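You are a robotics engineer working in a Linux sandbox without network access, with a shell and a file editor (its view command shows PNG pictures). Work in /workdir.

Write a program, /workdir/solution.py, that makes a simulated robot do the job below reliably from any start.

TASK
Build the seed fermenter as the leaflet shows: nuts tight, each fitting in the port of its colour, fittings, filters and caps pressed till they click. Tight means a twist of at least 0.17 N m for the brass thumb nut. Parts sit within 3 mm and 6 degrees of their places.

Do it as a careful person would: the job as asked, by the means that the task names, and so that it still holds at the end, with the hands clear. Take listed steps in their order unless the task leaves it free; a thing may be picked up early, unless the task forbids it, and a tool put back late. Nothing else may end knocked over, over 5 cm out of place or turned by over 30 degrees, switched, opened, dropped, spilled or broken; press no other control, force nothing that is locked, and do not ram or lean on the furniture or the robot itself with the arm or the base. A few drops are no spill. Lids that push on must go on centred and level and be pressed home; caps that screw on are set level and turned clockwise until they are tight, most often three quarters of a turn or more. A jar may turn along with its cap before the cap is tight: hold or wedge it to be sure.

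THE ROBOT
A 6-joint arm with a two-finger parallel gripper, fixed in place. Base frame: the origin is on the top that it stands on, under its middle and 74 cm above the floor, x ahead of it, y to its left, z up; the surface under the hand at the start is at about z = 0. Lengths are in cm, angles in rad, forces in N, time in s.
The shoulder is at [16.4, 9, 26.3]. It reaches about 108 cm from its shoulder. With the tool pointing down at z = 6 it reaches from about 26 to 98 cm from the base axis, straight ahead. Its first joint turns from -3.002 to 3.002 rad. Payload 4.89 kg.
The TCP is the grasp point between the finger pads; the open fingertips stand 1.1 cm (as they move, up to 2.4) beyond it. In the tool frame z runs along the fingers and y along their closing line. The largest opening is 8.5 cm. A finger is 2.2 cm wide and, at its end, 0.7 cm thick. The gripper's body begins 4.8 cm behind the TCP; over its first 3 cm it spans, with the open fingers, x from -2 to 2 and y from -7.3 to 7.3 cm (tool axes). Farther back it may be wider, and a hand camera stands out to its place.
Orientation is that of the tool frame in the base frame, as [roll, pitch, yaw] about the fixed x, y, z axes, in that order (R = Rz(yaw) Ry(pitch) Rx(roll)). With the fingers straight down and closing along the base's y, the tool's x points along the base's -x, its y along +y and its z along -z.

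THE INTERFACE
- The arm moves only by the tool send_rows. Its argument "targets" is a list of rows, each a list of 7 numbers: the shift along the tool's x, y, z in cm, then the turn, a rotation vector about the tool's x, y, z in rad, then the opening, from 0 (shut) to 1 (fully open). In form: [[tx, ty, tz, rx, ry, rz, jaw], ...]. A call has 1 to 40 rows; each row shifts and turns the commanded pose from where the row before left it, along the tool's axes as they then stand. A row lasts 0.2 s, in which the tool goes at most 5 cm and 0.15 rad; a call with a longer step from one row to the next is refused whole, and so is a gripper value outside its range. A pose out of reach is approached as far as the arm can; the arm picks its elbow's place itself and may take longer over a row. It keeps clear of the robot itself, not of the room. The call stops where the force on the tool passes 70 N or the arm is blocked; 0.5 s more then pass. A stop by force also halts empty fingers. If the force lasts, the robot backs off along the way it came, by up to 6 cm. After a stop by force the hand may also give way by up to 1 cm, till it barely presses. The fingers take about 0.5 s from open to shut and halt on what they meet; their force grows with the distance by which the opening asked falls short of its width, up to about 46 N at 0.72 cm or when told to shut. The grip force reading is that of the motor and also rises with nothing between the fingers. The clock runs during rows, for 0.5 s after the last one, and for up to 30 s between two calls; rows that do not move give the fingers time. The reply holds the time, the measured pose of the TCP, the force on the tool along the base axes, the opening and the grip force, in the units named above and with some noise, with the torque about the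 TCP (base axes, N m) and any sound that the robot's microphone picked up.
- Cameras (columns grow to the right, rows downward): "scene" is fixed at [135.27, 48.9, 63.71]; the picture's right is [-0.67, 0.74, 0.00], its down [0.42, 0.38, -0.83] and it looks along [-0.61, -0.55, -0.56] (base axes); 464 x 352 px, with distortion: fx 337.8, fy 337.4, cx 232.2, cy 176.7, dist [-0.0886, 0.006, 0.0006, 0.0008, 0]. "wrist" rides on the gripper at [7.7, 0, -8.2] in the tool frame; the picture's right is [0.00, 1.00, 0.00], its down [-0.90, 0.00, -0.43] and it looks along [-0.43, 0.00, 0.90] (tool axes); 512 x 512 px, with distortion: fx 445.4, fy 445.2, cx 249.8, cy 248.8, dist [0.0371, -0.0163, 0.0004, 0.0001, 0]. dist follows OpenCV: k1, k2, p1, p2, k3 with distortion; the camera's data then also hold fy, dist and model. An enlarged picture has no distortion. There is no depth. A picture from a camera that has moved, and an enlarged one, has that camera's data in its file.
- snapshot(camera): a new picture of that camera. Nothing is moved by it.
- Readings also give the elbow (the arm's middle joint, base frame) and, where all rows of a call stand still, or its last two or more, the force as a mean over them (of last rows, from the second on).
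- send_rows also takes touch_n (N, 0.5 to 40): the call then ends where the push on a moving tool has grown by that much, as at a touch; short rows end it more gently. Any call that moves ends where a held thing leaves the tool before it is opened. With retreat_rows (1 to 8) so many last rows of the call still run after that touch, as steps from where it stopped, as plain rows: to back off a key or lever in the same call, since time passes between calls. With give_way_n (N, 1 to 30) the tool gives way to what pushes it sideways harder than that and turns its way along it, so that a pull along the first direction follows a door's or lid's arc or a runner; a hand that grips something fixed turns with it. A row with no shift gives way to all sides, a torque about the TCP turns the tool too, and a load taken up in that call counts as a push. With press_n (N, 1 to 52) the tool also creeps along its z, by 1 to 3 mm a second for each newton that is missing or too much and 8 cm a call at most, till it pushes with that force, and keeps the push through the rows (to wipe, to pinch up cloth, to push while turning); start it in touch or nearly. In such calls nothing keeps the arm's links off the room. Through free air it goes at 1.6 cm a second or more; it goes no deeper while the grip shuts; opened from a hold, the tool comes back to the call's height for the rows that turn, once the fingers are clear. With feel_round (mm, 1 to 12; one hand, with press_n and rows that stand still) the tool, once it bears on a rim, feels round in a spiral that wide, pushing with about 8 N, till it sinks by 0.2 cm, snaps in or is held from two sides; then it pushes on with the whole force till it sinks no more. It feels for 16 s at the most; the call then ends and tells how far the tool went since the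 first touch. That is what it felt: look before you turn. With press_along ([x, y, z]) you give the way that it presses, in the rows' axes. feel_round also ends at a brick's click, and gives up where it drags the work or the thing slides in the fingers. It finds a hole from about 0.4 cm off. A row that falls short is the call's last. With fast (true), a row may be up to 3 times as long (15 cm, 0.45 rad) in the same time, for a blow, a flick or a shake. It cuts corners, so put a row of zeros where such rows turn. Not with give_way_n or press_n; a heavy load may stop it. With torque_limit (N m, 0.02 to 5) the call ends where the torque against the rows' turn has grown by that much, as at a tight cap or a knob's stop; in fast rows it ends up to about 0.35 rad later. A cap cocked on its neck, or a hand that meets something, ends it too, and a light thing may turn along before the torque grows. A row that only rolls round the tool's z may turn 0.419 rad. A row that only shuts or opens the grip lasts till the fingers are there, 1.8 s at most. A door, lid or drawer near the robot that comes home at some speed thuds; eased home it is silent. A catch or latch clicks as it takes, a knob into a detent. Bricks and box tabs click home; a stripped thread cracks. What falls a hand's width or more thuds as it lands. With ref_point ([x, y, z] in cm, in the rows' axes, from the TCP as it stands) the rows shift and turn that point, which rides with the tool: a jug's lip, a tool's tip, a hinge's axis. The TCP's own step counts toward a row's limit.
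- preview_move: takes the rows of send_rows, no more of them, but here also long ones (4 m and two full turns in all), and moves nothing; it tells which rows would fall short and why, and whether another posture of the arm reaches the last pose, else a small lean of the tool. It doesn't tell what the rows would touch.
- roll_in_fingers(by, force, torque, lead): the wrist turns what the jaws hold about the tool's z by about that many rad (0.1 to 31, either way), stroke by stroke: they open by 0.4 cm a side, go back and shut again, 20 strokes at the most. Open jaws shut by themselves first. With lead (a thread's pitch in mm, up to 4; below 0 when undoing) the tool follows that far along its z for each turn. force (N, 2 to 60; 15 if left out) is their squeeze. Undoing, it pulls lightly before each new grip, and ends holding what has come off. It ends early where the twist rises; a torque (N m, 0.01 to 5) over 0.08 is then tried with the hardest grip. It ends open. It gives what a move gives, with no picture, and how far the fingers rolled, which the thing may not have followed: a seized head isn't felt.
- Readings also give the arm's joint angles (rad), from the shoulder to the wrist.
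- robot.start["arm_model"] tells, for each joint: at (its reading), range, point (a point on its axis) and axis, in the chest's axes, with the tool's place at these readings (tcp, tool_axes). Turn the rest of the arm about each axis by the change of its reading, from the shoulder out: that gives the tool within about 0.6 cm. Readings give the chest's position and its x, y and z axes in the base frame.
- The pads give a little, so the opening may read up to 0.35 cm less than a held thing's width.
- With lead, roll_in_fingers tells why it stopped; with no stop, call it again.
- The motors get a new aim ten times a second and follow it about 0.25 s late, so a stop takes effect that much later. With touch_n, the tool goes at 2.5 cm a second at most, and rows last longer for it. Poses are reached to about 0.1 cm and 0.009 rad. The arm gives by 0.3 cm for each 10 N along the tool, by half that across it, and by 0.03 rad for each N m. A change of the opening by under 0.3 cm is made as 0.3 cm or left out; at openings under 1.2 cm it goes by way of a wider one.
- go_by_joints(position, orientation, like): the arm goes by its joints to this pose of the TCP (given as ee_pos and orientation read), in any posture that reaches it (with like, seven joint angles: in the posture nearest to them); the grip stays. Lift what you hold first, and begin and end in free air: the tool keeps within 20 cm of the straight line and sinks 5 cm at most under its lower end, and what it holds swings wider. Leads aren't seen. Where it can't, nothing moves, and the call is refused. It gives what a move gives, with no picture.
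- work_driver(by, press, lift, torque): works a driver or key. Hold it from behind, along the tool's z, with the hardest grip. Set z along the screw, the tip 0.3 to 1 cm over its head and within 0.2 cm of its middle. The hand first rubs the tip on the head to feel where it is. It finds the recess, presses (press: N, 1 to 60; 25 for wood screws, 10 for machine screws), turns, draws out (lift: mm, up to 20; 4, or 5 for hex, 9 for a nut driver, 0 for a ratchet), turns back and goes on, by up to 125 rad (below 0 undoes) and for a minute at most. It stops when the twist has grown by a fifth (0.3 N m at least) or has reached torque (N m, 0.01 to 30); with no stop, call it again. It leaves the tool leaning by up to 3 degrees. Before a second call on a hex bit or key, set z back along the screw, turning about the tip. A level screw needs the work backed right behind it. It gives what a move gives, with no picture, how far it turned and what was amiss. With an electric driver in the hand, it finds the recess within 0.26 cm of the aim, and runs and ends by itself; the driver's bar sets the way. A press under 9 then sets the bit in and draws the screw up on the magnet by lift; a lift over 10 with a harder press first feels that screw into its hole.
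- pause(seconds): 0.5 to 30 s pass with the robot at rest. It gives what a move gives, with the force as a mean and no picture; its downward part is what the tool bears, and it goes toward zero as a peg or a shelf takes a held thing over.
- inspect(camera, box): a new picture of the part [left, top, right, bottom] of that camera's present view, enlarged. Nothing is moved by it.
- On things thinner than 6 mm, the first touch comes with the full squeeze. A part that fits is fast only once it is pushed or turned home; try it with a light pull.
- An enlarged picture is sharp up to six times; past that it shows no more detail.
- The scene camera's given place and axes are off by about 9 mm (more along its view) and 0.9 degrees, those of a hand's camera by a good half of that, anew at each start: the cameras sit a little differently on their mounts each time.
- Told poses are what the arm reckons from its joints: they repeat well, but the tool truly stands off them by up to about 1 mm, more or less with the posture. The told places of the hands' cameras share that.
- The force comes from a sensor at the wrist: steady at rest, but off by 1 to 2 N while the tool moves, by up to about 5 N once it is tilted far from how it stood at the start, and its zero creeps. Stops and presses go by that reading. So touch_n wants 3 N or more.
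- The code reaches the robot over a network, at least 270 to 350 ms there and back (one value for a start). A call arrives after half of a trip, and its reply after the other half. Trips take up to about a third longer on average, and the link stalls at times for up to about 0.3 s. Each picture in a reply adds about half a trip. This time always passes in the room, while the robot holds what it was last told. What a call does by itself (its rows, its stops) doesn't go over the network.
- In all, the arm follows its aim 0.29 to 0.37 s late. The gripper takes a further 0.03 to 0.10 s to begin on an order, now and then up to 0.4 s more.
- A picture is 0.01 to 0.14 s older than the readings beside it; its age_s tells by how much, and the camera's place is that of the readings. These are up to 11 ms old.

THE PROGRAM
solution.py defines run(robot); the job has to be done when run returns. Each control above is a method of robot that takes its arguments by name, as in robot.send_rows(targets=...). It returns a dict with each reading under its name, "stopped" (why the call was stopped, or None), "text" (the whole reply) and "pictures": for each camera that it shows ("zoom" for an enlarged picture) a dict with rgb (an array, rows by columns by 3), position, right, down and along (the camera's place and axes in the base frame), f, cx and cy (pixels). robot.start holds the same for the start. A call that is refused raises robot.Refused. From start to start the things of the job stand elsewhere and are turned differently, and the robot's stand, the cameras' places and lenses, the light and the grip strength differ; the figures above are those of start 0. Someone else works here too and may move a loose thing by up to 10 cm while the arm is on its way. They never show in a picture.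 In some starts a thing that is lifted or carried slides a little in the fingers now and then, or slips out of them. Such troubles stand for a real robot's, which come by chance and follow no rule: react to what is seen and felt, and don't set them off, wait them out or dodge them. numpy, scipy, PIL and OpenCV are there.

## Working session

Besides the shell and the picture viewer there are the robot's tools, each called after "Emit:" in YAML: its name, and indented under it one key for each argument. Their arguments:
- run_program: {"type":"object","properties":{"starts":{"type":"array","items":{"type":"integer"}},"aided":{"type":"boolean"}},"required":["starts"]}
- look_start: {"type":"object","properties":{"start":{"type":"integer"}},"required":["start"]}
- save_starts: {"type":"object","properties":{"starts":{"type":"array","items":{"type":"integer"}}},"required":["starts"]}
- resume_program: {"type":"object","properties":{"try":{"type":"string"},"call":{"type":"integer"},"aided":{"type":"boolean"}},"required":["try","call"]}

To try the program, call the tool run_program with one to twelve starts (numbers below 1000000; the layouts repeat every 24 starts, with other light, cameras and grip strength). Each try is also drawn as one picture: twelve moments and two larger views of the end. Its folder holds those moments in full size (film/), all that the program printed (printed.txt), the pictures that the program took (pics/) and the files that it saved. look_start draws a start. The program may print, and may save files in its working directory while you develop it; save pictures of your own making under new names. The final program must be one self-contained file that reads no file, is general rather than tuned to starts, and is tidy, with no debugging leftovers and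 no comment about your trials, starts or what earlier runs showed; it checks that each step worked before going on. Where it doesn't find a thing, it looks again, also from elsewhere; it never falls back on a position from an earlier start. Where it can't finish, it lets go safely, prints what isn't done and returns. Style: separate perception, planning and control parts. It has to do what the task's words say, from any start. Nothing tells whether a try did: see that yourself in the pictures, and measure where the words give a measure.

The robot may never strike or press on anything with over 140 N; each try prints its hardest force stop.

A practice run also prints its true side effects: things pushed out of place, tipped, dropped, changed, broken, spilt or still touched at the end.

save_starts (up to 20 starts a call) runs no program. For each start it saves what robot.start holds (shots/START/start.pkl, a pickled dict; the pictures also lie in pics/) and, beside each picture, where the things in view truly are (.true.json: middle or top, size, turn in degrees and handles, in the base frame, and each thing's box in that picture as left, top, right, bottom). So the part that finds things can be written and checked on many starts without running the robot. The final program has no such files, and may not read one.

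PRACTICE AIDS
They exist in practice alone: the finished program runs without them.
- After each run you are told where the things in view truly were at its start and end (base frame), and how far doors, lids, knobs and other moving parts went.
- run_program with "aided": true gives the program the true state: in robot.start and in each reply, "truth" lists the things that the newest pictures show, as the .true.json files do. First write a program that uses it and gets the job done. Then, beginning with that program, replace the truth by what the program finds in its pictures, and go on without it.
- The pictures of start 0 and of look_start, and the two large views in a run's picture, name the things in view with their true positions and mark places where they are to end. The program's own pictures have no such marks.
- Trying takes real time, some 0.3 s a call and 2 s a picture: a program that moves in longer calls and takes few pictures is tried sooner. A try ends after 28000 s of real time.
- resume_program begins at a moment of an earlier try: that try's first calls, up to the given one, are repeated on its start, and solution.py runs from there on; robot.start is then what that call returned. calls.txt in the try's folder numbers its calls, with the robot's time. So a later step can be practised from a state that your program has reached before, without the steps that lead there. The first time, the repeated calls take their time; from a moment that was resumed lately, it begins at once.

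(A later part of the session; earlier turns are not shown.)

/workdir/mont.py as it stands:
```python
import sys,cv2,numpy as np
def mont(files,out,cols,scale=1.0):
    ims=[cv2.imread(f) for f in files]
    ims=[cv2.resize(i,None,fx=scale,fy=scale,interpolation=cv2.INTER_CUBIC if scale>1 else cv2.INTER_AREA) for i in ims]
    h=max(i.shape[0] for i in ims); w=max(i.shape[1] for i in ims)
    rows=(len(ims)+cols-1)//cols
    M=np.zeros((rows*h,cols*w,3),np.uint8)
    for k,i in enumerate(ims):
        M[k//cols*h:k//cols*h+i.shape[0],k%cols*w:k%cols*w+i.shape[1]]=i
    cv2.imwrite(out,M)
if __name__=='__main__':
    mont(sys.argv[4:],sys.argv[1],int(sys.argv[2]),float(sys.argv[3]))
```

Emit:
run_program:
  starts: [120,121,122,123,124,125,126,127,128,129,130,131]

```text
start 120: the program ran to its end; ended at 1493 s after 794 calls; force stops 0; side effects: none; picture: runs/044_start120/film.png
truly, at the start (base frame, cm): fermenter vessel middle [72.0, -1.3, 7.5], turned 172.0 degrees; steel turbine middle [92.5, 2.4, 1.2], turned 173.0 degrees; white spacer sleeve middle [85.9, 1.9, 1.0], turned -148.0 degrees; teal impeller middle [97.8, 8.9, 1.2], turned 157.0 degrees; red seal ring middle [110.8, -2.2, 0.6], turned -161.0 degrees; beige head plate middle [93.1, -10.7, 1.7], turned -179.0 degrees; purple spindle cap middle [97.9, 0.1, 0.7], turned -149.0 degrees; brass thumb nut middle [63.8, 12.2, 0.9], turned -179.0 degrees; brass thumb nut middle [50.7, -6.5, 0.9], turned -173.0 degrees; brass thumb nut middle [41.4, -2.5, 0.9], turned -144.0 degrees; red acidity probe middle [39.3, -18.7, 7.1], turned 169.0 degrees; blue oxygen probe middle [56.6, -22.0, 7.1], turned 169.0 degrees; yellow temperature sensor middle [43.6, -19.5, 7.0], turned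 169.0 degrees; green air sparger middle [34.9, -17.9, 7.5], turned 169.0 degrees; orange sample pipe middle [52.2, -21.2, 7.0], turned 169.0 degrees; black blanking bung middle [60.9, -22.8, 9.8], turned 169.0 degrees
truly, at the end (base frame, cm): fermenter vessel middle [71.8, -1.3, 7.5], turned 172.0 degrees; steel turbine middle [71.9, -1.3, 5.2], turned 173.0 degrees; beige head plate middle [71.7, -2.3, 14.5], turned 172.0 degrees; brass thumb nut middle [78.1, 0.6, 14.8], turned 176.0 degrees; brass thumb nut middle [70.9, -7.9, 14.8], turned 174.0 degrees; brass thumb nut middle [66.3, 2.2, 14.8], turned 162.0 degrees; red acidity probe middle [73.1, -4.6, 11.9], turned -134.0 degrees; blue oxygen probe middle [69.6, -4.1, 11.9], turned -174.0 degrees; yellow temperature sensor middle [75.3, -1.8, 11.8], turned -159.0 degrees; green air sparger middle [68.3, -0.8, 12.3], turned -144.0 degrees; orange sample pipe middle [74.0, 1.4, 11.8], turned -165.0 degrees; black blanking bung middle [70.5, 1.9, 14.5], turned -164.0 degrees; green inlet filter middle [68.3, -0.8, 19.6], turned -167.0 degrees; orange sample cap middle [74.0, 1.4, 17.9], turned -156.0 degrees; finned condenser middle [71.8, -1.3, 18.2], turned -159.0 degrees; white exhaust filter middle [71.8, -1.3, 22.4], turned -151.0 degrees
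The fermenter is built.

start 121: the program ran to its end; ended at 1444 s after 734 calls; force stops 0; side effects: none; picture: runs/044_start121/film.png
truly, at the start (base frame, cm): fermenter vessel middle [71.1, -7.7, 7.5], turned -177.0 degrees; steel turbine middle [86.0, 15.0, 1.2], turned 167.0 degrees; white spacer sleeve middle [80.6, 12.7, 1.0], turned -179.0 degrees; teal impeller middle [97.1, 6.3, 1.2], turned -172.0 degrees; red seal ring middle [109.9, -0.3, 0.6], turned 178.0 degrees; beige head plate middle [91.4, -8.2, 1.7], turned -155.0 degrees; purple spindle cap middle [103.3, 8.6, 0.7], turned -175.0 degrees; brass thumb nut middle [52.8, -2.3, 0.9], turned 152.0 degrees; brass thumb nut middle [53.4, -8.5, 0.9], turned 161.0 degrees; brass thumb nut middle [46.8, 5.4, 0.9], turned -179.0 degrees; red acidity probe middle [34.7, -19.5, 7.1], turned 180.0 degrees; blue oxygen probe middle [52.3, -19.5, 7.1], turned 180.0 degrees; yellow temperature sensor middle [39.1, -19.5, 7.0], turned 180.0 degrees; green air sparger middle [30.3, -19.5, 7.5], turned 180.0 degrees; orange sample pipe middle [47.9, -19.5, 7.0], turned 180.0 degrees; black blanking bung middle [56.7, -19.6, 9.8], turned 180.0 degrees
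truly, at the end (base frame, cm): fermenter vessel middle [71.0, -7.7, 7.5], turned -177.0 degrees; steel turbine middle [71.0, -7.7, 5.2], turned 126.0 degrees; beige head plate middle [71.0, -8.8, 14.5], turned -177.0 degrees; brass thumb nut middle [71.4, -14.3, 14.8], turned 97.0 degrees; brass thumb nut middle [76.8, -4.6, 14.8], turned -179.0 degrees; brass thumb nut middle [64.9, -5.2, 14.8], turned -21.0 degrees; red acidity probe middle [72.9, -10.7, 11.9], turned -127.0 degrees; yellow temperature sensor middle [74.5, -7.6, 11.8], turned -147.0 degrees; green air sparger middle [67.5, -8.0, 12.3], turned -137.0 degrees; orange sample pipe middle [72.6, -4.7, 11.8], turned -157.0 degrees; black blanking bung middle [69.0, -4.9, 14.5], turned -162.0 degrees; green inlet filter middle [67.4, -8.0, 19.5], turned -170.0 degrees; orange sample cap middle [72.5, -4.7, 17.9], turned -134.0 degrees; finned condenser middle [70.9, -7.8, 18.2], turned -153.0 degrees; white exhaust filter middle [70.9, -7.8, 22.4], turned -154.0 degrees
The fermenter is built.

start 122: the program ran to its end; ended at 1449 s after 810 calls; force stops 0; side effects: none; picture: runs/044_start122/film.png
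truly, at the start (base frame, cm): fermenter vessel middle [71.3, -0.2, 7.5], turned 165.0 degrees; steel turbine middle [73.1, 14.0, 1.2], turned 143.0 degrees; white spacer sleeve middle [92.0, 2.3, 1.0], turned 171.0 degrees; teal impeller middle [97.0, 4.5, 1.2], turned -164.0 degrees; red seal ring middle [109.4, -2.3, 0.6], turned 147.0 degrees; beige head plate middle [91.7, -9.1, 1.7], turned 168.0 degrees; purple spindle cap middle [101.1, 15.6, 0.7], turned 155.0 degrees; brass thumb nut middle [56.9, 2.9, 0.9], turned -155.0 degrees; brass thumb nut middle [52.1, -0.4, 0.9], turned 172.0 degrees; brass thumb nut middle [57.9, -4.2, 0.9], turned -150.0 degrees; red acidity probe middle [39.5, -23.8, 7.1], turned -160.0 degrees; blue oxygen probe middle [56.0, -17.7, 7.1], turned -160.0 degrees; yellow temperature sensor middle [43.6, -22.3, 7.0], turned -160.0 degrees; green air sparger middle [35.3, -25.3, 7.5], turned -160.0 degrees; orange sample pipe middle [51.8, -19.2, 7.0], turned -160.0 degrees; black blanking bung middle [60.1, -16.2, 9.8], turned -160.0 degrees
truly, at the end (base frame, cm): fermenter vessel middle [71.2, -0.2, 7.5], turned 165.0 degrees; steel turbine middle [71.2, -0.2, 5.2], turned 106.0 degrees; beige head plate middle [71.0, -1.1, 14.5], turned 165.0 degrees; brass thumb nut middle [66.1, 4.1, 14.8], turned 130.0 degrees; brass thumb nut middle [69.5, -6.5, 14.8], turned 155.0 degrees; brass thumb nut middle [77.7, 1.0, 14.8], turned -120.0 degrees; red acidity probe middle [72.2, -3.5, 11.9], turned -125.0 degrees; blue oxygen probe middle [68.8, -2.6, 11.9], turned -150.0 degrees; yellow temperature sensor middle [74.6, -1.0, 11.8], turned -134.0 degrees; green air sparger middle [67.9, 0.8, 12.3], turned -115.0 degrees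; orange sample pipe middle [73.7, 2.4, 11.8], turned -134.0 degrees; black blanking bung middle [70.3, 3.2, 14.5], turned -140.0 degrees; green inlet filter middle [67.9, 0.8, 19.6], turned -176.0 degrees; orange sample cap middle [73.7, 2.4, 17.9], turned -173.0 degrees; finned condenser middle [71.2, -0.1, 18.2], turned -129.0 degrees; white exhaust filter middle [71.2, -0.1, 22.4], turned -156.0 degrees
The fermenter is built.

start 123: the program ran to its end; ended at 297 s after 171 calls; force stops 0; side effects: ws tip on the floor; picture: runs/044_start123/film.png
truly, at the start (base frame, cm): fermenter vessel middle [73.3, -3.7, 7.5], turned 169.0 degrees; steel turbine middle [73.3, 14.3, 1.2], turned -166.0 degrees; white spacer sleeve middle [92.5, 13.7, 1.0], turned -168.0 degrees; teal impeller middle [86.7, 15.6, 1.2], turned -169.0 degrees; red seal ring middle [111.0, 2.4, 0.6], turned 171.0 degrees; beige head plate middle [94.5, -3.5, 1.7], turned 173.0 degrees; purple spindle cap middle [98.0, 13.5, 0.7], turned -170.0 degrees; brass thumb nut middle [61.0, 0.3, 0.9], turned -175.0 degrees; brass thumb nut middle [51.2, 5.4, 0.9], turned 166.0 degrees; brass thumb nut middle [45.5, 2.0, 0.9], turned 157.0 degrees; red acidity probe middle [31.0, -10.8, 7.1], turned -168.0 degrees; blue oxygen probe middle [48.2, -7.2, 7.1], turned -168.0 degrees; yellow temperature sensor middle [35.3, -9.9, 7.0], turned -168.0 degrees; green air sparger middle [26.7, -11.8, 7.5], turned -168.0 degrees; orange sample pipe middle [43.9, -8.1, 7.0], turned -168.0 degrees; black blanking bung middle [52.5, -6.3, 9.8], turned -168.0 degrees
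truly, at the end (base frame, cm): fermenter vessel middle [73.3, -3.7, 7.5], turned 169.0 degrees; steel turbine middle [73.3, -3.6, 5.2], turned 172.0 degrees; teal impeller middle [73.1, -3.6, 9.6], turned 171.0 degrees; red seal ring middle [111.0, 2.4, 0.6], turned 171.0 degrees; beige head plate middle [94.5, -3.5, 1.7], turned 173.0 degrees; purple spindle cap middle [144.6, 56.5, -73.3], turned 75.0 degrees; brass thumb nut middle [61.0, 0.3, 0.9], turned -175.0 degrees; brass thumb nut middle [51.2, 5.4, 0.9], turned 166.0 degrees; brass thumb nut middle [45.5, 2.0, 0.9], turned 157.0 degrees; red acidity probe middle [31.0, -10.8, 7.1], turned -168.0 degrees; blue oxygen probe middle [48.2, -7.2, 7.1], turned -168.0 degrees; yellow temperature sensor middle [35.3, -9.9, 7.0], turned -168.0 degrees; green air sparger middle [26.7, -11.8, 7.5], turned -168.0 degrees; orange sample pipe middle [43.9, -8.1, 7.0], turned -168.0 degrees; black blanking bung middle [52.5, -6.3, 9.8], turned -168.0 degrees; green inlet filter middle [62.3, 13.0, 1.5], turned -148.0 degrees
Stopped, as the spindle cap is not found. Not done: spindle cap, seal ring, head plate, thumb nut, blanking bung, acidity probe, oxygen probe, temperature sensor, air sparger, sample pipe, condenser, sample cap, inlet filter, exhaust filter.

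start 124: the program ran to its end; ended at 1493 s after 791 calls; force stops 1, the hardest at 70 N; side effects: none; picture: runs/044_start124/film.png
truly, at the start (base frame, cm): fermenter vessel middle [70.9, -2.2, 7.5], turned -179.0 degrees; steel turbine middle [84.2, 10.2, 1.2], turned -168.0 degrees; white spacer sleeve middle [90.3, 15.4, 1.0], turned -159.0 degrees; teal impeller middle [100.3, 12.9, 1.2], turned -176.0 degrees; red seal ring middle [110.2, -5.3, 0.6], turned -159.0 degrees; beige head plate middle [90.9, -7.5, 1.7], turned -171.0 degrees; purple spindle cap middle [108.7, 5.5, 0.7], turned -164.0 degrees; brass thumb nut middle [59.0, 1.3, 0.9], turned -168.0 degrees; brass thumb nut middle [62.4, 13.0, 0.9], turned 174.0 degrees; brass thumb nut middle [50.1, 2.9, 0.9], turned 167.0 degrees; red acidity probe middle [34.5, -11.0, 7.1], turned -172.0 degrees; blue oxygen probe middle [51.9, -8.5, 7.1], turned -172.0 degrees; yellow temperature sensor middle [38.8, -10.4, 7.0], turned -172.0 degrees; green air sparger middle [30.1, -11.7, 7.5], turned -172.0 degrees; orange sample pipe middle [47.6, -9.1, 7.0], turned -172.0 degrees; black blanking bung middle [56.3, -7.8, 9.8], turned -172.0 degrees
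truly, at the end (base frame, cm): fermenter vessel middle [70.9, -2.3, 7.5], turned -179.0 degrees; steel turbine middle [70.9, -2.3, 5.2], turned -174.0 degrees; beige head plate middle [70.8, -3.4, 14.5], turned -179.0 degrees; brass thumb nut middle [71.0, -8.9, 14.8], turned -119.0 degrees; brass thumb nut middle [76.8, 0.6, 14.8], turned 165.0 degrees; brass thumb nut middle [64.8, 0.4, 14.8], turned -14.0 degrees; red acidity probe middle [72.6, -5.4, 11.9], turned -126.0 degrees; blue oxygen probe middle [69.1, -5.4, 11.9], turned -166.0 degrees; yellow temperature sensor middle [74.3, -2.3, 11.8], turned -146.0 degrees; green air sparger middle [67.3, -2.4, 12.3], turned -126.0 degrees; orange sample pipe middle [72.5, 0.7, 11.8], turned -156.0 degrees; black blanking bung middle [69.0, 0.6, 14.5], turned -161.0 degrees; green inlet filter middle [67.3, -2.4, 19.6], turned 169.0 degrees; orange sample cap middle [72.5, 0.7, 17.9], turned -139.0 degrees; finned condenser middle [70.8, -2.4, 18.2], turned -151.0 degrees; white exhaust filter middle [70.8, -2.4, 22.4], turned -139.0 degrees
The fermenter is built.

start 125: the program ran to its end; ended at 1400 s after 729 calls; force stops 0; side effects: none; picture: runs/044_start125/film.png
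truly, at the start (base frame, cm): fermenter vessel middle [70.2, -5.3, 7.5], turned 172.0 degrees; steel turbine middle [78.8, 14.9, 1.2], turned 152.0 degrees; white spacer sleeve middle [82.4, 6.9, 1.0], turned 153.0 degrees; teal impeller middle [93.6, 5.0, 1.2], turned 160.0 degrees; red seal ring middle [106.6, -5.7, 0.6], turned 160.0 degrees; beige head plate middle [89.4, -7.6, 1.7], turned 179.0 degrees; purple spindle cap middle [103.7, 8.2, 0.7], turned 177.0 degrees; brass thumb nut middle [64.1, 13.9, 0.9], turned -174.0 degrees; brass thumb nut middle [63.5, 6.8, 0.9], turned 178.0 degrees; brass thumb nut middle [56.9, 15.5, 0.9], turned -149.0 degrees; red acidity probe middle [33.3, -12.1, 7.1], turned -173.0 degrees; blue oxygen probe middle [50.8, -10.0, 7.1], turned -173.0 degrees; yellow temperature sensor middle [37.7, -11.5, 7.0], turned -173.0 degrees; green air sparger middle [29.0, -12.6, 7.5], turned -173.0 degrees; orange sample pipe middle [46.4, -10.5, 7.0], turned -173.0 degrees; black blanking bung middle [55.2, -9.5, 9.8], turned -173.0 degrees
truly, at the end (base frame, cm): fermenter vessel middle [70.1, -5.3, 7.5], turned 172.0 degrees; steel turbine middle [70.0, -5.2, 5.2], turned 112.0 degrees; beige head plate middle [70.0, -6.3, 14.5], turned 172.0 degrees; brass thumb nut middle [76.4, -3.4, 14.8], turned 172.0 degrees; brass thumb nut middle [69.1, -11.8, 14.8], turned 149.0 degrees; brass thumb nut middle [64.5, -1.7, 14.8], turned 129.0 degrees; red acidity probe middle [71.4, -8.5, 11.9], turned -136.0 degrees; blue oxygen probe middle [67.9, -8.0, 11.9], turned -167.0 degrees; yellow temperature sensor middle [73.6, -5.7, 11.8], turned -146.0 degrees; green air sparger middle [66.6, -4.8, 12.3], turned -131.0 degrees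; orange sample pipe middle [72.2, -2.5, 11.8], turned -156.0 degrees; black blanking bung middle [68.8, -2.0, 14.5], turned -162.0 degrees; green inlet filter middle [66.6, -4.8, 19.6], turned -170.0 degrees; orange sample cap middle [72.2, -2.5, 17.9], turned -143.0 degrees; finned condenser middle [70.1, -5.3, 18.2], turned -151.0 degrees; white exhaust filter middle [70.1, -5.3, 22.4], turned -146.0 degrees
The fermenter is built.

start 126: the program ran to its end; ended at 1571 s after 817 calls; force stops 0; side effects: none; picture: runs/044_start126/film.png
truly, at the start (base frame, cm): fermenter vessel middle [70.7, -4.9, 7.5], turned -170.0 degrees; steel turbine middle [75.0, 13.1, 1.2], turned -142.0 degrees; white spacer sleeve middle [81.9, 16.4, 1.0], turned 172.0 degrees; teal impeller middle [97.2, 10.1, 1.2], turned -158.0 degrees; red seal ring middle [110.1, 0.8, 0.6], turned -146.0 degrees; beige head plate middle [90.3, -2.5, 1.7], turned 169.0 degrees; purple spindle cap middle [93.4, 15.4, 0.7], turned -178.0 degrees; brass thumb nut middle [68.3, 8.6, 0.9], turned 156.0 degrees; brass thumb nut middle [55.1, 0.3, 0.9], turned 160.0 degrees; brass thumb nut middle [56.7, 4.8, 0.9], turned -171.0 degrees; red acidity probe middle [34.3, -13.3, 7.1], turned -170.0 degrees; blue oxygen probe middle [51.7, -10.2, 7.1], turned -170.0 degrees; yellow temperature sensor middle [38.7, -12.5, 7.0], turned -170.0 degrees; green air sparger middle [30.0, -14.1, 7.5], turned -170.0 degrees; orange sample pipe middle [47.3, -11.0, 7.0], turned -170.0 degrees; black blanking bung middle [56.0, -9.5, 9.8], turned -170.0 degrees
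truly, at the end (base frame, cm): fermenter vessel middle [70.7, -4.9, 7.5], turned -171.0 degrees; steel turbine middle [70.7, -4.9, 5.2], turned -171.0 degrees; beige head plate middle [70.8, -5.9, 14.5], turned -171.0 degrees; brass thumb nut middle [76.1, -1.2, 14.8], turned 163.0 degrees; brass thumb nut middle [71.7, -11.4, 14.8], turned 82.0 degrees; brass thumb nut middle [64.3, -3.1, 14.8], turned -18.0 degrees; red acidity probe middle [72.8, -7.7, 11.9], turned -116.0 degrees; blue oxygen probe middle [69.4, -8.2, 11.9], turned -161.0 degrees; yellow temperature sensor middle [74.1, -4.4, 11.8], turned -142.0 degrees; green air sparger middle [67.2, -5.5, 12.3], turned -127.0 degrees; orange sample pipe middle [71.9, -1.7, 11.8], turned -151.0 degrees; black blanking bung middle [68.4, -2.2, 14.5], turned -156.0 degrees; green inlet filter middle [67.1, -5.5, 19.5], turned 155.0 degrees; orange sample cap middle [71.9, -1.7, 17.9], turned -169.0 degrees; finned condenser middle [70.6, -4.9, 18.2], turned -147.0 degrees; white exhaust filter middle [70.6, -4.9, 22.4], turned -143.0 degrees
The fermenter is built.

start 127: the program ran to its end; ended at 292 s after 155 calls; force stops 0; side effects: none; picture: runs/044_start127/film.png
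truly, at the start (base frame, cm): fermenter vessel middle [69.3, -0.7, 7.5], turned 176.0 degrees; steel turbine middle [82.2, 10.3, 1.2], turned -180.0 degrees; white spacer sleeve middle [80.2, 15.0, 1.0], turned -148.0 degrees; teal impeller middle [97.0, 14.8, 1.2], turned -173.0 degrees; red seal ring middle [108.9, -0.8, 0.6], turned 160.0 degrees; beige head plate middle [92.5, -2.7, 1.7], turned 180.0 degrees; purple spindle cap middle [103.5, 16.6, 0.7], turned 166.0 degrees; brass thumb nut middle [55.8, -5.0, 0.9], turned 162.0 degrees; brass thumb nut middle [64.9, 11.9, 0.9], turned 178.0 degrees; brass thumb nut middle [57.4, 2.1, 0.9], turned 154.0 degrees; red acidity probe middle [36.6, -17.5, 7.1], turned 170.0 degrees; blue oxygen probe middle [53.9, -20.6, 7.1], turned 170.0 degrees; yellow temperature sensor middle [40.9, -18.3, 7.0], turned 170.0 degrees; green air sparger middle [32.2, -16.7, 7.5], turned 170.0 degrees; orange sample pipe middle [49.6, -19.8, 7.0], turned 170.0 degrees; black blanking bung middle [58.2, -21.4, 9.8], turned 170.0 degrees
truly, at the end (base frame, cm): fermenter vessel middle [69.3, -0.7, 7.5], turned 176.0 degrees; steel turbine middle [82.2, 10.3, 1.2], turned -180.0 degrees; white spacer sleeve middle [80.2, 15.0, 1.0], turned -148.0 degrees; teal impeller middle [97.0, 14.8, 1.2], turned -173.0 degrees; red seal ring middle [108.9, -0.8, 0.6], turned 160.0 degrees; beige head plate middle [92.5, -2.7, 1.7], turned 180.0 degrees; purple spindle cap middle [103.5, 16.6, 0.7], turned 166.0 degrees; brass thumb nut middle [55.8, -5.0, 0.9], turned 162.0 degrees; brass thumb nut middle [64.9, 11.9, 0.9], turned 178.0 degrees; brass thumb nut middle [57.4, 2.1, 0.9], turned 154.0 degrees; red acidity probe middle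 [36.6, -17.5, 7.1], turned 170.0 degrees; blue oxygen probe middle [53.9, -20.6, 7.1], turned 170.0 degrees; yellow temperature sensor middle [40.9, -18.3, 7.0], turned 170.0 degrees; green air sparger middle [32.2, -16.7, 7.5], turned 170.0 degrees; orange sample pipe middle [49.6, -19.8, 7.0], turned 170.0 degrees; black blanking bung middle [58.2, -21.4, 9.8], turned 170.0 degrees
Stopped, as too few good views to calibrate the camera. Not done: all parts.

start 128: the program ran to its end; ended at 1460 s after 748 calls; force stops 0; side effects: none; picture: runs/044_start128/film.png
truly, at the start (base frame, cm): fermenter vessel middle [70.9, 0.7, 7.5], turned -178.0 degrees; steel turbine middle [80.9, 15.4, 1.2], turned -166.0 degrees; white spacer sleeve middle [87.0, 15.8, 1.0], turned -178.0 degrees; teal impeller middle [97.5, 14.8, 1.2], turned 162.0 degrees; red seal ring middle [108.4, -8.8, 0.6], turned -153.0 degrees; beige head plate middle [90.2, -5.1, 1.7], turned -160.0 degrees; purple spindle cap middle [109.5, 11.3, 0.7], turned 162.0 degrees; brass thumb nut middle [58.3, 3.9, 0.9], turned 152.0 degrees; brass thumb nut middle [55.7, 15.3, 0.9], turned -151.0 degrees; brass thumb nut middle [45.4, -1.8, 0.9], turned 175.0 degrees; red acidity probe middle [42.7, -16.8, 7.1], turned 168.0 degrees; blue oxygen probe middle [59.9, -20.5, 7.1], turned 168.0 degrees; yellow temperature sensor middle [47.0, -17.7, 7.0], turned 168.0 degrees; green air sparger middle [38.4, -15.9, 7.5], turned 168.0 degrees; orange sample pipe middle [55.6, -19.6, 7.0], turned 168.0 degrees; black blanking bung middle [64.2, -21.4, 9.8], turned 168.0 degrees
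truly, at the end (base frame, cm): fermenter vessel middle [70.9, 0.7, 7.5], turned -179.0 degrees; steel turbine middle [70.9, 0.7, 5.2], turned 179.0 degrees; beige head plate middle [70.9, -0.4, 14.5], turned -179.0 degrees; brass thumb nut middle [71.1, -5.9, 14.8], turned 87.0 degrees; brass thumb nut middle [76.8, 3.6, 14.8], turned -157.0 degrees; brass thumb nut middle [64.9, 3.3, 14.8], turned -14.0 degrees; red acidity probe middle [72.7, -2.4, 11.9], turned -119.0 degrees; blue oxygen probe middle [69.2, -2.4, 11.9], turned 178.0 degrees; yellow temperature sensor middle [74.4, 0.7, 11.8], turned -161.0 degrees; green air sparger middle [67.4, 0.5, 12.3], turned -157.0 degrees; orange sample pipe middle [72.6, 3.7, 11.8], turned -165.0 degrees; black blanking bung middle [69.0, 3.6, 14.5], turned -179.0 degrees; green inlet filter middle [67.4, 0.5, 19.5], turned -174.0 degrees; orange sample cap middle [72.5, 3.7, 17.9], turned 161.0 degrees; finned condenser middle [70.9, 0.6, 18.2], turned -161.0 degrees; white exhaust filter middle [70.8, 0.6, 22.4], turned -165.0 degrees
The fermenter is built.

start 129: the program ran to its end; ended at 1511 s after 763 calls; force stops 1, the hardest at 70 N; side effects: none; picture: runs/044_start129/film.png
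truly, at the start (base frame, cm): fermenter vessel middle [70.6, -0.1, 7.5], turned -173.0 degrees; steel turbine middle [77.3, 16.2, 1.2], turned 176.0 degrees; white spacer sleeve middle [84.1, 14.6, 1.0], turned -161.0 degrees; teal impeller middle [99.9, 12.2, 1.2], turned -155.0 degrees; red seal ring middle [109.9, -0.2, 0.6], turned -166.0 degrees; beige head plate middle [90.9, -5.3, 1.7], turned -167.0 degrees; purple spindle cap middle [106.3, 9.2, 0.7], turned -178.0 degrees; brass thumb nut middle [68.4, 14.4, 0.9], turned 150.0 degrees; brass thumb nut middle [51.2, 1.4, 0.9], turned -179.0 degrees; brass thumb nut middle [55.9, 1.3, 0.9], turned 153.0 degrees; red acidity probe middle [33.2, -8.7, 7.1], turned 161.0 degrees; blue oxygen probe middle [49.9, -14.3, 7.1], turned 161.0 degrees; yellow temperature sensor middle [37.4, -10.1, 7.0], turned 161.0 degrees; green air sparger middle [29.1, -7.3, 7.5], turned 161.0 degrees; orange sample pipe middle [45.7, -12.9, 7.0], turned 161.0 degrees; black blanking bung middle [54.1, -15.8, 9.8], turned 161.0 degrees
truly, at the end (base frame, cm): fermenter vessel middle [70.6, -0.1, 7.5], turned -174.0 degrees; steel turbine middle [70.5, -0.1, 5.2], turned -176.0 degrees; beige head plate middle [70.6, -1.2, 14.5], turned -174.0 degrees; brass thumb nut middle [64.3, 2.0, 14.8], turned -52.0 degrees; brass thumb nut middle [71.3, -6.7, 14.8], turned 126.0 degrees; brass thumb nut middle [76.2, 3.3, 14.8], turned 163.0 degrees; red acidity probe middle [72.6, -3.1, 11.9], turned -118.0 degrees; blue oxygen probe middle [69.1, -3.4, 11.9], turned 178.0 degrees; yellow temperature sensor middle [74.0, 0.1, 11.8], turned -168.0 degrees; green air sparger middle [67.0, -0.6, 12.3], turned -162.0 degrees; orange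 sample pipe middle [71.9, 3.0, 11.8], turned -173.0 degrees; black blanking bung middle [68.5, 2.6, 14.5], turned -173.0 degrees; green inlet filter middle [67.0, -0.6, 19.6], turned -178.0 degrees; orange sample cap middle [71.9, 3.0, 17.9], turned 146.0 degrees; finned condenser middle [70.5, -0.2, 18.2], turned -173.0 degrees; white exhaust filter middle [70.5, -0.2, 22.4], turned -175.0 degrees
The fermenter is built.

start 130: the program ran to its end; ended at 1599 s after 815 calls; force stops 0; side effects: none; picture: runs/044_start130/film.png
truly, at the start (base frame, cm): fermenter vessel middle [70.9, -6.5, 7.5], turned 177.0 degrees; steel turbine middle [84.8, 11.8, 1.2], turned 151.0 degrees; white spacer sleeve middle [95.5, 3.3, 1.0], turned -167.0 degrees; teal impeller middle [97.7, 12.7, 1.2], turned 162.0 degrees; red seal ring middle [109.4, 1.2, 0.6], turned -179.0 degrees; beige head plate middle [91.8, -9.6, 1.7], turned -179.0 degrees; purple spindle cap middle [105.5, 9.3, 0.7], turned 160.0 degrees; brass thumb nut middle [68.4, 5.8, 0.9], turned -155.0 degrees; brass thumb nut middle [51.3, 3.3, 0.9], turned 148.0 degrees; brass thumb nut middle [58.5, -3.6, 0.9], turned -177.0 degrees; red acidity probe middle [34.1, -13.4, 7.1], turned 166.0 degrees; blue oxygen probe middle [51.3, -17.5, 7.1], turned 166.0 degrees; yellow temperature sensor middle [38.4, -14.4, 7.0], turned 166.0 degrees; green air sparger middle [29.9, -12.4, 7.5], turned 166.0 degrees; orange sample pipe middle [47.0, -16.5, 7.0], turned 166.0 degrees; black blanking bung middle [55.5, -18.6, 9.8], turned 166.0 degrees
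truly, at the end (base frame, cm): fermenter vessel middle [70.8, -6.6, 7.5], turned 176.0 degrees; steel turbine middle [70.8, -6.6, 5.2], turned 115.0 degrees; beige head plate middle [70.7, -7.7, 14.5], turned 176.0 degrees; brass thumb nut middle [77.0, -4.2, 14.8], turned -159.0 degrees; brass thumb nut middle [65.0, -3.4, 14.8], turned -57.0 degrees; brass thumb nut middle [70.3, -13.2, 14.8], turned 109.0 degrees; red acidity probe middle [72.3, -9.8, 11.9], turned -128.0 degrees; blue oxygen probe middle [68.8, -9.6, 11.9], turned 176.0 degrees; yellow temperature sensor middle [74.3, -6.9, 11.8], turned -168.0 degrees; green air sparger middle [67.3, -6.4, 12.3], turned -153.0 degrees; orange sample pipe middle [72.7, -3.8, 11.8], turned -168.0 degrees; black blanking bung middle [69.2, -3.5, 14.5], turned -174.0 degrees; green inlet filter middle [67.2, -6.4, 19.5], turned 177.0 degrees; orange sample cap middle [72.7, -3.8, 17.9], turned 173.0 degrees; finned condenser middle [70.7, -6.7, 18.2], turned -168.0 degrees; white exhaust filter middle [70.7, -6.7, 22.4], turned -180.0 degrees
The fermenter is built.

start 131: the program ran to its end; ended at 1489 s after 771 calls; force stops 0; side effects: none; picture: runs/044_start131/film.png
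truly, at the start (base frame, cm): fermenter vessel middle [71.3, -3.8, 7.5], turned -160.0 degrees; steel turbine middle [85.6, 13.5, 1.2], turned -153.0 degrees; white spacer sleeve middle [93.6, 5.8, 1.0], turned -141.0 degrees; teal impeller middle [100.3, 10.2, 1.2], turned -156.0 degrees; red seal ring middle [111.1, 1.3, 0.6], turned 166.0 degrees; beige head plate middle [94.6, -8.8, 1.7], turned 176.0 degrees; purple spindle cap middle [108.9, 12.4, 0.7], turned 159.0 degrees; brass thumb nut middle [71.0, 10.8, 0.9], turned -170.0 degrees; brass thumb nut middle [62.4, 10.8, 0.9], turned -179.0 degrees; brass thumb nut middle [55.4, 16.2, 0.9], turned 144.0 degrees; red acidity probe middle [34.5, -13.6, 7.1], turned -168.0 degrees; blue oxygen probe middle [51.8, -10.1, 7.1], turned -168.0 degrees; yellow temperature sensor middle [38.8, -12.7, 7.0], turned -168.0 degrees; green air sparger middle [30.2, -14.5, 7.5], turned -168.0 degrees; orange sample pipe middle [47.5, -11.0, 7.0], turned -168.0 degrees; black blanking bung middle [56.1, -9.2, 9.8], turned -168.0 degrees
truly, at the end (base frame, cm): fermenter vessel middle [71.3, -3.8, 7.5], turned -160.0 degrees; steel turbine middle [71.2, -3.8, 5.2], turned -162.0 degrees; beige head plate middle [71.6, -4.8, 14.5], turned -161.0 degrees; brass thumb nut middle [73.5, -10.0, 14.8], turned 117.0 degrees; brass thumb nut middle [64.7, -3.2, 14.8], turned -33.0 degrees; brass thumb nut middle [76.0, 0.8, 14.8], turned 133.0 degrees; red acidity probe middle [73.9, -6.2, 11.9], turned -104.0 degrees; blue oxygen probe middle [70.6, -7.3, 11.9], turned -159.0 degrees; yellow temperature sensor middle [74.5, -2.7, 11.8], turned -139.0 degrees; green air sparger middle [67.9, -5.0, 12.3], turned -124.0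 degrees; orange sample pipe middle [71.9, -0.4, 11.8], turned -148.0 degrees; black blanking bung middle [68.6, -1.6, 14.5], turned -159.0 degrees; green inlet filter middle [67.9, -5.0, 19.5], turned 159.0 degrees; orange sample cap middle [71.9, -0.4, 17.9], turned 166.0 degrees; finned condenser middle [71.2, -3.9, 18.2], turned -144.0 degrees; white exhaust filter middle [71.2, -3.9, 22.4], turned -176.0 degrees
The fermenter is built.
```

```bash
cd /workdir; ls runs/044_start127/pics/*.png | sort -V | head -14 > o1.txt; cat o1.txt | xargs -n1 basename | tr '\n' ' '; python mont.py v/a.png 5 0.55 $(cat o1.txt); cat src/p2_vision.py | sed -n 1,330p
```

```text
000_scene.png 000_wrist.png 003_zoom.png 004_zoom.png 006_zoom.png 009_zoom.png 011_zoom.png 014_zoom.png 016_zoom.png 019_zoom.png 021_zoom.png 024_zoom.png 028_zoom.png 030_zoom.png # ------------------------------------------------------------------------------------------------
# Perception
# ------------------------------------------------------------------------------------------------

GOOD_FIT, FAIR_FIT, SURE_FIT = 0.35, 0.5, 0.6  # shares of a shape's edges that a picture confirms
CAMERA_PITCH = np.radians(25.5)
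# The wrist camera's nominal pose in the tool frame.
MOUNT = frame((7.69, 0, -8.16), turn((0, -CAMERA_PITCH, 0)) @ turn(np.pi / 2 * UP))
# For each colour: its hue and the spread of that in degrees, and its least saturation.
HUES = {'red': (3, 9, 0.45), 'orange': (21, 8, 0.45), 'beige': (34, 14, 0.15), 'brass': (42, 12, 0.3),
        'yellow': (47, 10, 0.5), 'green': (132, 25, 0.3), 'teal': (184, 20, 0.25), 'blue': (221, 16, 0.5),
        'purple': (268, 25, 0.25)}


def fingertip(opening):
    """How far the fingertips stand beyond the TCP at this opening."""
    return np.sqrt(5.75 ** 2 - (opening / 2 - 0.57) ** 2) - 3.3


def ramp(value, low, high):
    return np.clip((value - low) / (high - low), 0, 1)


def tint(rgb, colour):
    """For each pixel, given as a multiple of the bench's colour, how much it looks like this colour, from 0 to 1."""
    hue, saturation, value = cv2.split(cv2.cvtColor(rgb.astype(np.float32), cv2.COLOR_RGB2HSV))
    if colour == 'white':
        return ramp(saturation, 0.25, 0.15) * ramp(value, 0.95, 1.2)
    if colour == 'steel':
        return ramp(saturation, 0.3, 0.18) * ramp(value, 0.3, 0.5)
    if colour == 'black':
        return ramp(value, 0.75, 0.45) * ramp(saturation * value, 0.14, 0.07)
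    centre, spread, least = HUES[colour]
    return np.exp(-(wrap(hue - centre, 360) / spread) ** 4) * ramp(saturation, least - 0.08, least + 0.08)


def likeness(rgb, bench, colour):
    """The tint in a light that shows the bench as given. An overexposed channel may be brighter than it reads."""
    return np.maximum(tint(rgb / bench, colour), tint(np.where(rgb > 250, (330, 285, 285), rgb) / bench, colour))


def sample(image, at):
    at = at.astype(np.float32)
    return cv2.remap(image, at[..., 0], at[..., 1], cv2.INTER_LINEAR, borderMode=cv2.BORDER_CONSTANT)


def edge_tensor(rgb, blur):
    """Edge power and its two parts by direction (cos 2a, sin 2a), and the power that mere grain reaches."""
    image = cv2.GaussianBlur(22 * np.sqrt(rgb.astype(np.float32) + 8), (0, 0), blur)
    gx, gy = cv2.Sobel(image, -1, 1, 0, scale=0.125), cv2.Sobel(image, -1, 0, 1, scale=0.125)
    xx, yy, xy = (gx * gx).mean(2), (gy * gy).mean(2), (gx * gy).mean(2)
    grain = max(9 * float(np.percentile((xx + yy)[::3, ::3], 40)), (1.2 / blur) ** 2)
    return np.dstack([xx + yy, xx - yy, 2 * xy]), grain


class View:
    """An undistorted picture of the wrist camera, with the tool's pose and opening when it was taken."""

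    def __init__(self, picture, opening):
        self.rgb, self.opening = picture['rgb'], opening
        self.focal, self.centre = picture['f'], np.array([picture['cx'], picture['cy']])
        self.size = np.array(self.rgb.shape[1::-1])
        axes = Rotation.from_matrix(np.array([picture['right'], picture['down'], picture['along']]).T)
        self.tool = frame(picture['position'], axes.as_matrix()) @ inverse(MOUNT)
        self.tensors = {}

    def pixels(self, in_camera):
        return in_camera[..., :2] / np.maximum(in_camera[..., 2:], 0.1) * self.focal + self.centre

    def tensor(self, blur):
        if blur not in self.tensors:
            self.tensors[blur] = edge_tensor(self.rgb, blur)
        return self.tensors[blur]

    def behind_fingers(self, in_tool, eye):
        """Which points, in the tool frame, the fingers hide from an eye at this place."""
        ray = in_tool - eye
        ray = np.where(abs(ray) < 1e-6, 1e-6, ray)
        half, tip = self.opening / 2, fingertip(self.opening)
        hidden = np.zeros(in_tool.shape[:-1], bool)
        for side in (1, -1):
            for x, outer, end in ((1.18, 1.2, tip + 0.08), (2.0, 3.2, tip - 3.4)):
                a = (np.array([-x, side * (half - 0.03), -8]) - eye) / ray
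                b = (np.array([x, side * (half + outer), end]) - eye) / ray
                hidden |= np.minimum(a, b).max(-1) < np.minimum(np.maximum(a, b).min(-1), 1)
        return hidden


class Sight:
    """A shape's edges in one view.

    place(x) gives the shape's pose in the camera's frame for the unknowns x; veil tells which points, in
    that frame, something else hides.
    """

    def __init__(self, view, shape, place, veil):
        self.view, self.shape, self.place, self.veil = view, shape, place, veil
        self.at = self.normal = self.double = self.scale = self.stretch = self.slope = None

    def linearise(self, x):
        """Projects the edges, and notes how they move with the unknowns. False if too few are in view."""
        pose, view = self.place(x), self.view
        eye = inverse(pose)[:3, 3]
        points, tangents = self.shape.edges(eye, 7 * norm(eye) / view.focal)
        seen = apply(pose, points)
        at = view.pixels(seen)
        keep = (at > 3).all(1) & (at < view.size - 4).all(1) & (seen[:, 2] > 1) & ~self.veil(seen)
        points, self.at, self.scale = points[keep], at[keep], view.focal / seen[keep, 2]
        along = view.pixels(apply(pose, points + 0.01 * tangents[keep])) - self.at
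        self.normal = along[:, ::-1] * [1, -1] / np.maximum(norm(along, axis=1), 1e-9)[:, None]
        self.stretch = norm(along, axis=1) / (0.01 * self.scale)
        self.double = np.c_[self.normal[:, 0] ** 2 - self.normal[:, 1] ** 2, 2 * self.normal.prod(1)]
        self.slope = np.stack([(view.pixels(apply(self.place(x + step), points)) - self.at) / 1e-4
                               for step in 1e-4 * np.eye(len(x))], 2)
        return len(points) >= 10

    def pace(self):
        """How far each edge point moves across its edge, in cm, for a unit of each unknown."""
        return np.einsum('ni,nik->nk', self.normal, self.slope) / self.scale[:, None]

    def agreement(self, steps, width):
        """For each of these steps of the unknowns, how well edges of the right direction lie within this width."""
        tensor, grain = self.view.tensor(1.2)
        field = tensor[..., 1:] / (tensor[..., :1] + grain)
        field = cv2.GaussianBlur(field, (0, 0), max(width * np.median(self.scale), 0.5))
        few = slice(None, None, len(self.at) * len(steps) // 500000 + 1)
        return np.concatenate([
            (sample(field, self.at[few] + np.einsum('nik,mk->mni', self.slope[few], part)) * self.double[few])
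            .sum(2).mean(1) for part in np.array_split(steps, len(steps) // 2000 + 1)])

    def offsets(self, width):
        """From each edge point to the picture's best edge within about this width: its distance and its worth."""
        reach = max(2.5 * width * np.median(self.scale), 3)
        tensor, grain = self.view.tensor(1.2 if reach < 16 else 2.4)
        steps = np.linspace(-reach, reach, int(np.clip(3 * reach, 15, 61)))
        across = sample(tensor, self.at[:, None] + steps[None, :, None] * self.normal[:, None])
        strength = np.sqrt(np.maximum((across[..., 1:] * self.double[:, None]).sum(2), 0))
        left, mid, right = strength[:, :-2], strength[:, 1:-1], strength[:, 2:]
        worth = np.where((mid >= left) & (mid > right), mid ** 2 / (across[:, 1:-1, 0] + grain), 0)
        best = np.argmax(worth * np.sqrt(mid) * np.exp(-0.5 * (2.5 * steps[1:-1] / reach) ** 2), 1)
        pick = np.arange(len(best)), best
        curve = np.minimum(left[pick] - 2 * mid[pick] + right[pick], -1e-6)
        pixels = (steps[1:-1][best]
                  + np.clip(0.5 * (left[pick] - right[pick]) / curve, -0.5, 0.5) * (steps[1] - steps[0]))
        return pixels / self.scale, ramp(worth[pick], 0.25, 0.75)


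def search(sight, x, spans):
    """The best of ever finer grids of the unknowns round x; spans gives the half range of each."""
    x, spans = np.array(x, float), np.array(spans, float)
    count = 12 if np.count_nonzero(spans) < 4 else 6
    for _ in range(4):
        if not sight.linearise(x):
            break
        pace = np.maximum(np.sqrt((sight.pace() ** 2).mean(0)), 1e-6)
        width = max((spans * pace).max() / count, 0.02)
        axes = [np.linspace(-span, span, 2 * int(np.ceil(span * p / width)) + 1) for span, p in zip(spans, pace)]
        steps = np.stack(np.meshgrid(*axes), -1).reshape(-1, len(x))
        x += steps[np.argmax(sight.agreement(steps, 0.7 * width))]
        if width < 0.035:
            break
        spans = np.minimum(spans, 2.5 * width / pace)
    return x


def refine(sights, x, spread, widths=(0.06, 0.04, 0.025, 0.015)):
    """Robust least squares on the edges' offsets, with the unknowns expected within spread of zero.

    Returns the unknowns and the share of the edges that the pictures confirm.
    """
    x, prior, quality = np.array(x, float), np.diag(1 / np.square(spread)), 0.0
    for width in widths:
        usable = [sight for sight in sights if sight.linearise(x)]
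        if not usable:
            return x, 0.0
        pace = np.vstack([sight.pace() for sight in usable])
        gap, worth = np.hstack([sight.offsets(width) for sight in usable])
        limit = np.maximum(width, 1 / np.concatenate([sight.scale for sight in usable]))
        step = np.zeros(len(x))
        for _ in range(4):
            weight = worth / (1 + ((gap - pace @ step) / limit) ** 2) ** 2 / (3 * limit) ** 2
            step = np.linalg.solve(pace.T @ (pace * weight[:, None]) + prior, pace.T @ (weight * gap) - prior @ x)
        x += step
        quality = float(np.mean(worth * (abs(gap - pace @ step) < 1.3 * limit)))
    return x, quality


class Eye:
    """The wrist camera: takes views and fits the parts' shapes to them."""

    CELL = 0.1  # of the grid on which the bench is searched

    def __init__(self, lens, arm):
        self.arm = arm
        self.focal, self.centre, self.size = lens['f'], np.array([lens['cx'], lens['cy']]), len(lens['rgb'])
        self.mount = MOUNT.copy()
        self.bench = 0.0
        self.bench_colour = np.full(3, 150.0)

    def camera(self, view):
        return view.tool @ self.mount

    def look(self, point=None, radius=None):
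        """A view of this radius round the point, or of all that the camera sees."""
        box = [0, 0, self.size, self.size]
        if point is not None:
            x, y, depth = apply(inverse(self.arm.pose @ self.mount), point)
            depth = max(depth, 1.0)
            half = self.focal * radius / depth * (1 + (x * x + y * y) / depth ** 2)
            half = np.clip(half, self.size / 12, self.size / 2 - 1)
            centre = np.clip(self.centre + self.focal * np.array([x, y]) / depth, half, self.size - 1 - half)
            box = [int(v) for v in (*(centre - half), *(centre + half))]
        view = View(self.arm.call('inspect', camera='wrist', box=box)['pictures']['zoom'], self.arm.opening)
        self.arm.correct(view.tool)
        return view

    def sees(self, view, point, radius):
        """Whether all within this radius of the point is in the view, clear of the fingers."""
        points = apply(inverse(self.camera(view)),
                       point + radius * np.array([(1, 0, 0), (-1, 0, 0), (0, 1, 0), (0, -1, 0)]))
        at = view.pixels(points)
        return (at > 0).all() and (at < view.size).all() and not self.veil(view, ())(points).any()

    def note_bench(self, view):
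        """Learns in what colour the light shows the bench, which fills most of this view."""
        pixels = view.rgb[::4, ::4].reshape(-1, 3).astype(float)
        grey = pixels[(np.ptp(pixels, axis=1) < 0.25 * pixels.max(1)) & (pixels.max(1) > 50)]
        self.bench_colour = np.median(grey if len(grey) > 100 else pixels, 0)

    def veil(self, view, others):
        """A test for points in the camera's frame: do the fingers or these other things hide them?"""
        frames = [(thing.kind, inverse(thing.pose) @ self.camera(view)) for thing in others if thing.pose is not None]

        def hidden(points):
            result = view.behind_fingers(apply(self.mount, points), self.mount[:3, 3])
            for kind, into in frames:
                result |= kind.shape.hides(apply(into, points), into[:3, 3], 0.03)
            return result
        return hidden

    def fit(self, shape, pose, views, spread, spans=None, others=(), axes=np.eye(3), pivot=None,
            widths=(0.06, 0.04, 0.025, 0.015)):
        """Fits the shape, starting from this pose. Returns its pose and the share of its edges that was found.

        spread tells how far it may be off, spans how far to search: three shifts and three turns along these axes.
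        """
        free = np.flatnonzero(spread)

        def posed(x):
            change = np.zeros(6)
            change[free] = x
            return moved(pose, axes @ change[:3], axes @ change[3:], pivot)

        def sight(view):
            into = inverse(self.camera(view))
            return Sight(view, shape, lambda x: into @ posed(x), self.veil(view, others))

        sights = [sight(view) for view in views]
        x = np.zeros(len(free)) if spans is None else search(sights[0], np.zeros(len(free)), np.array(spans)[free])
        x, quality = refine(sights, x, np.array(spread)[free], widths)
        return posed(x), quality

    def fit_held(self, kind, view, held):
        """Fits a part between the fingers, starting from this pose in the tool frame.

        One view hardly tells how far off a thing is, so the fit that needs the least sliding is preferred:
        none, then sliding by its weight, then any.
        """
        start, pivot, across = view.tool @ held, apply(view.tool, (0, 0, 1.8)), view.tool[:3, 1]
        axes = np.c_[unit(np.cross(across, UP)), across, np.cross(unit(np.cross(across, UP)), across)]
        spin = bool(kind.period) or start[2, 2] < 0.95

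        def fit(pose, spread, spans, doubt):
            pose, quality = self.fit(kind.whole or kind.shape, pose, [view], spread, spans, (), axes, pivot)
            return quality - doubt, pose, quality

        fits = [fit(start, (0.05, 0.03, 0.08, 0.01 if kind.wall else 0.003, 0.03, 0.02 * spin), None, 0)]
        if fits[0][0] < SURE_FIT:
            sags = np.sign(held[1, 3]) * np.array([0, -0.2, -0.4, -0.6]) if kind.wall else [0]
            spins = np.arange(-4, 5) * 0.3 / kind.radius if kind.period else [0]
            turns = (0.3 if kind.wall else 0.005, 0.3, 0.1 * spin)
            for sag, pitch, angle in product(sags, (0, -0.3, 0.3), spins):
                other = moved(start, spin=axes @ (sag, pitch, 0), pivot=pivot) @ upright((0, 0, 0), angle)
                fits += [fit(other, (0.03, 0.05, 1, *turns), (0.1, 0, 0.8, 0.1 * bool(kind.wall), 0.17, 0), 0.05),
                         fit(other, (1, 0.05, 1, *turns), (0.8, 0, 0.8, 0, 0.17, 0), 0.15)]
        return max(fits, key=lambda fit: fit[0])[1:]

    def stood_up(self, pose, view, height):
        """The pose upright, moved along the line of sight to this height."""
        eye = self.camera(view)[:3, 3]
        return upright(eye + (pose[:3, 3] - eye) * (height - eye[2]) / (pose[2, 3] - eye[2]), yaw_of(pose))

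    def orient(self, kind, pose, view, others):
        """The pose, turned about its axis as the view best shows it."""
        into = inverse(self.camera(view))
        sight = Sight(view, kind.shape, lambda x: into @ pose @ upright((0, 0, 0), x[0]), self.veil(view, others))
        steps = np.linspace(-0.09, 0.09, 13)[:, None]
        scores = [(score, yaw + step[0]) for yaw in np.arange(0, kind.period, 0.18) if sight.linearise(np.array([yaw]))
                  for score, step in zip(sight.agreement(steps, 0.08), steps)]
        return pose @ upright((0, 0, 0), max(scores, default=(0, 0))[1])

    def key(self, kind, pose, views):
        """Of the three turns at which a part with three studs or holes nearly fits, the one that the views bear out."""
        poses = [pose]
        for spans in ((2.5, 2.5, 0, 0, 0, 0.2), (0.3, 0.3, 0, 0, 0, 0.2)):
            poses += [self.fit(kind.shape, pose @ upright((0, 0, 0), angle), views, (2, 2, 1, 0.003, 0.003, 0.2), spans,
                               widths=(0.2, 0.1, 0.06, 0.04))[0] for angle in np.radians([0, 120, 240])]
            pose = max(poses, key=lambda pose: self.evidence(kind.shape, pose, views, ()))
        return pose

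    def sight_axes(self, view, point):
        """Axes whose z runs along the view's line of sight through the point."""
        return turn(-lean_of(frame(axes=np.outer(unit(point - self.camera(view)[:3, 3]), UP))))

    def evidence(self, shape, pose, views, others):
        """How much more of the shape's edges these views bear out than chance would."""
        total = 0.0
        for view in views:
            sight = Sight(view, shape, lambda x, view=view: inverse(self.camera(view)) @ pose, self.veil(view, others))
            if sight.linearise(np.zeros(1)):
                gap, worth = sight.offsets(0.03)
                total += (worth * (abs(gap) < np.maximum(0.035, 1.3 / sight.scale)) - GOOD_FIT) @ sight.stretch
        return total

    def attitudes(self, kind, point, view, others):
        """Poses at any lean that fit the view with the part's heart near the point; the best come first."""
        shape, axes, span = kind.whole or kind.shape, self.sight_axes(view, point), min(0.3 + 0.5 * kind.size, 2)
        leans = np.arange(0, 76, 15) if kind.radius > 3 else np.arange(0, kind.most_lean + 1, 30)
        spins = np.arange(0, np.pi / 3 if kind is PLATE else kind.period or 0.1, 0.36)
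        starts = [frame(point, turn((*polar(lean, toward), 0))) @ upright((0, 0, 0), spin) @ frame(-kind.heart)
```

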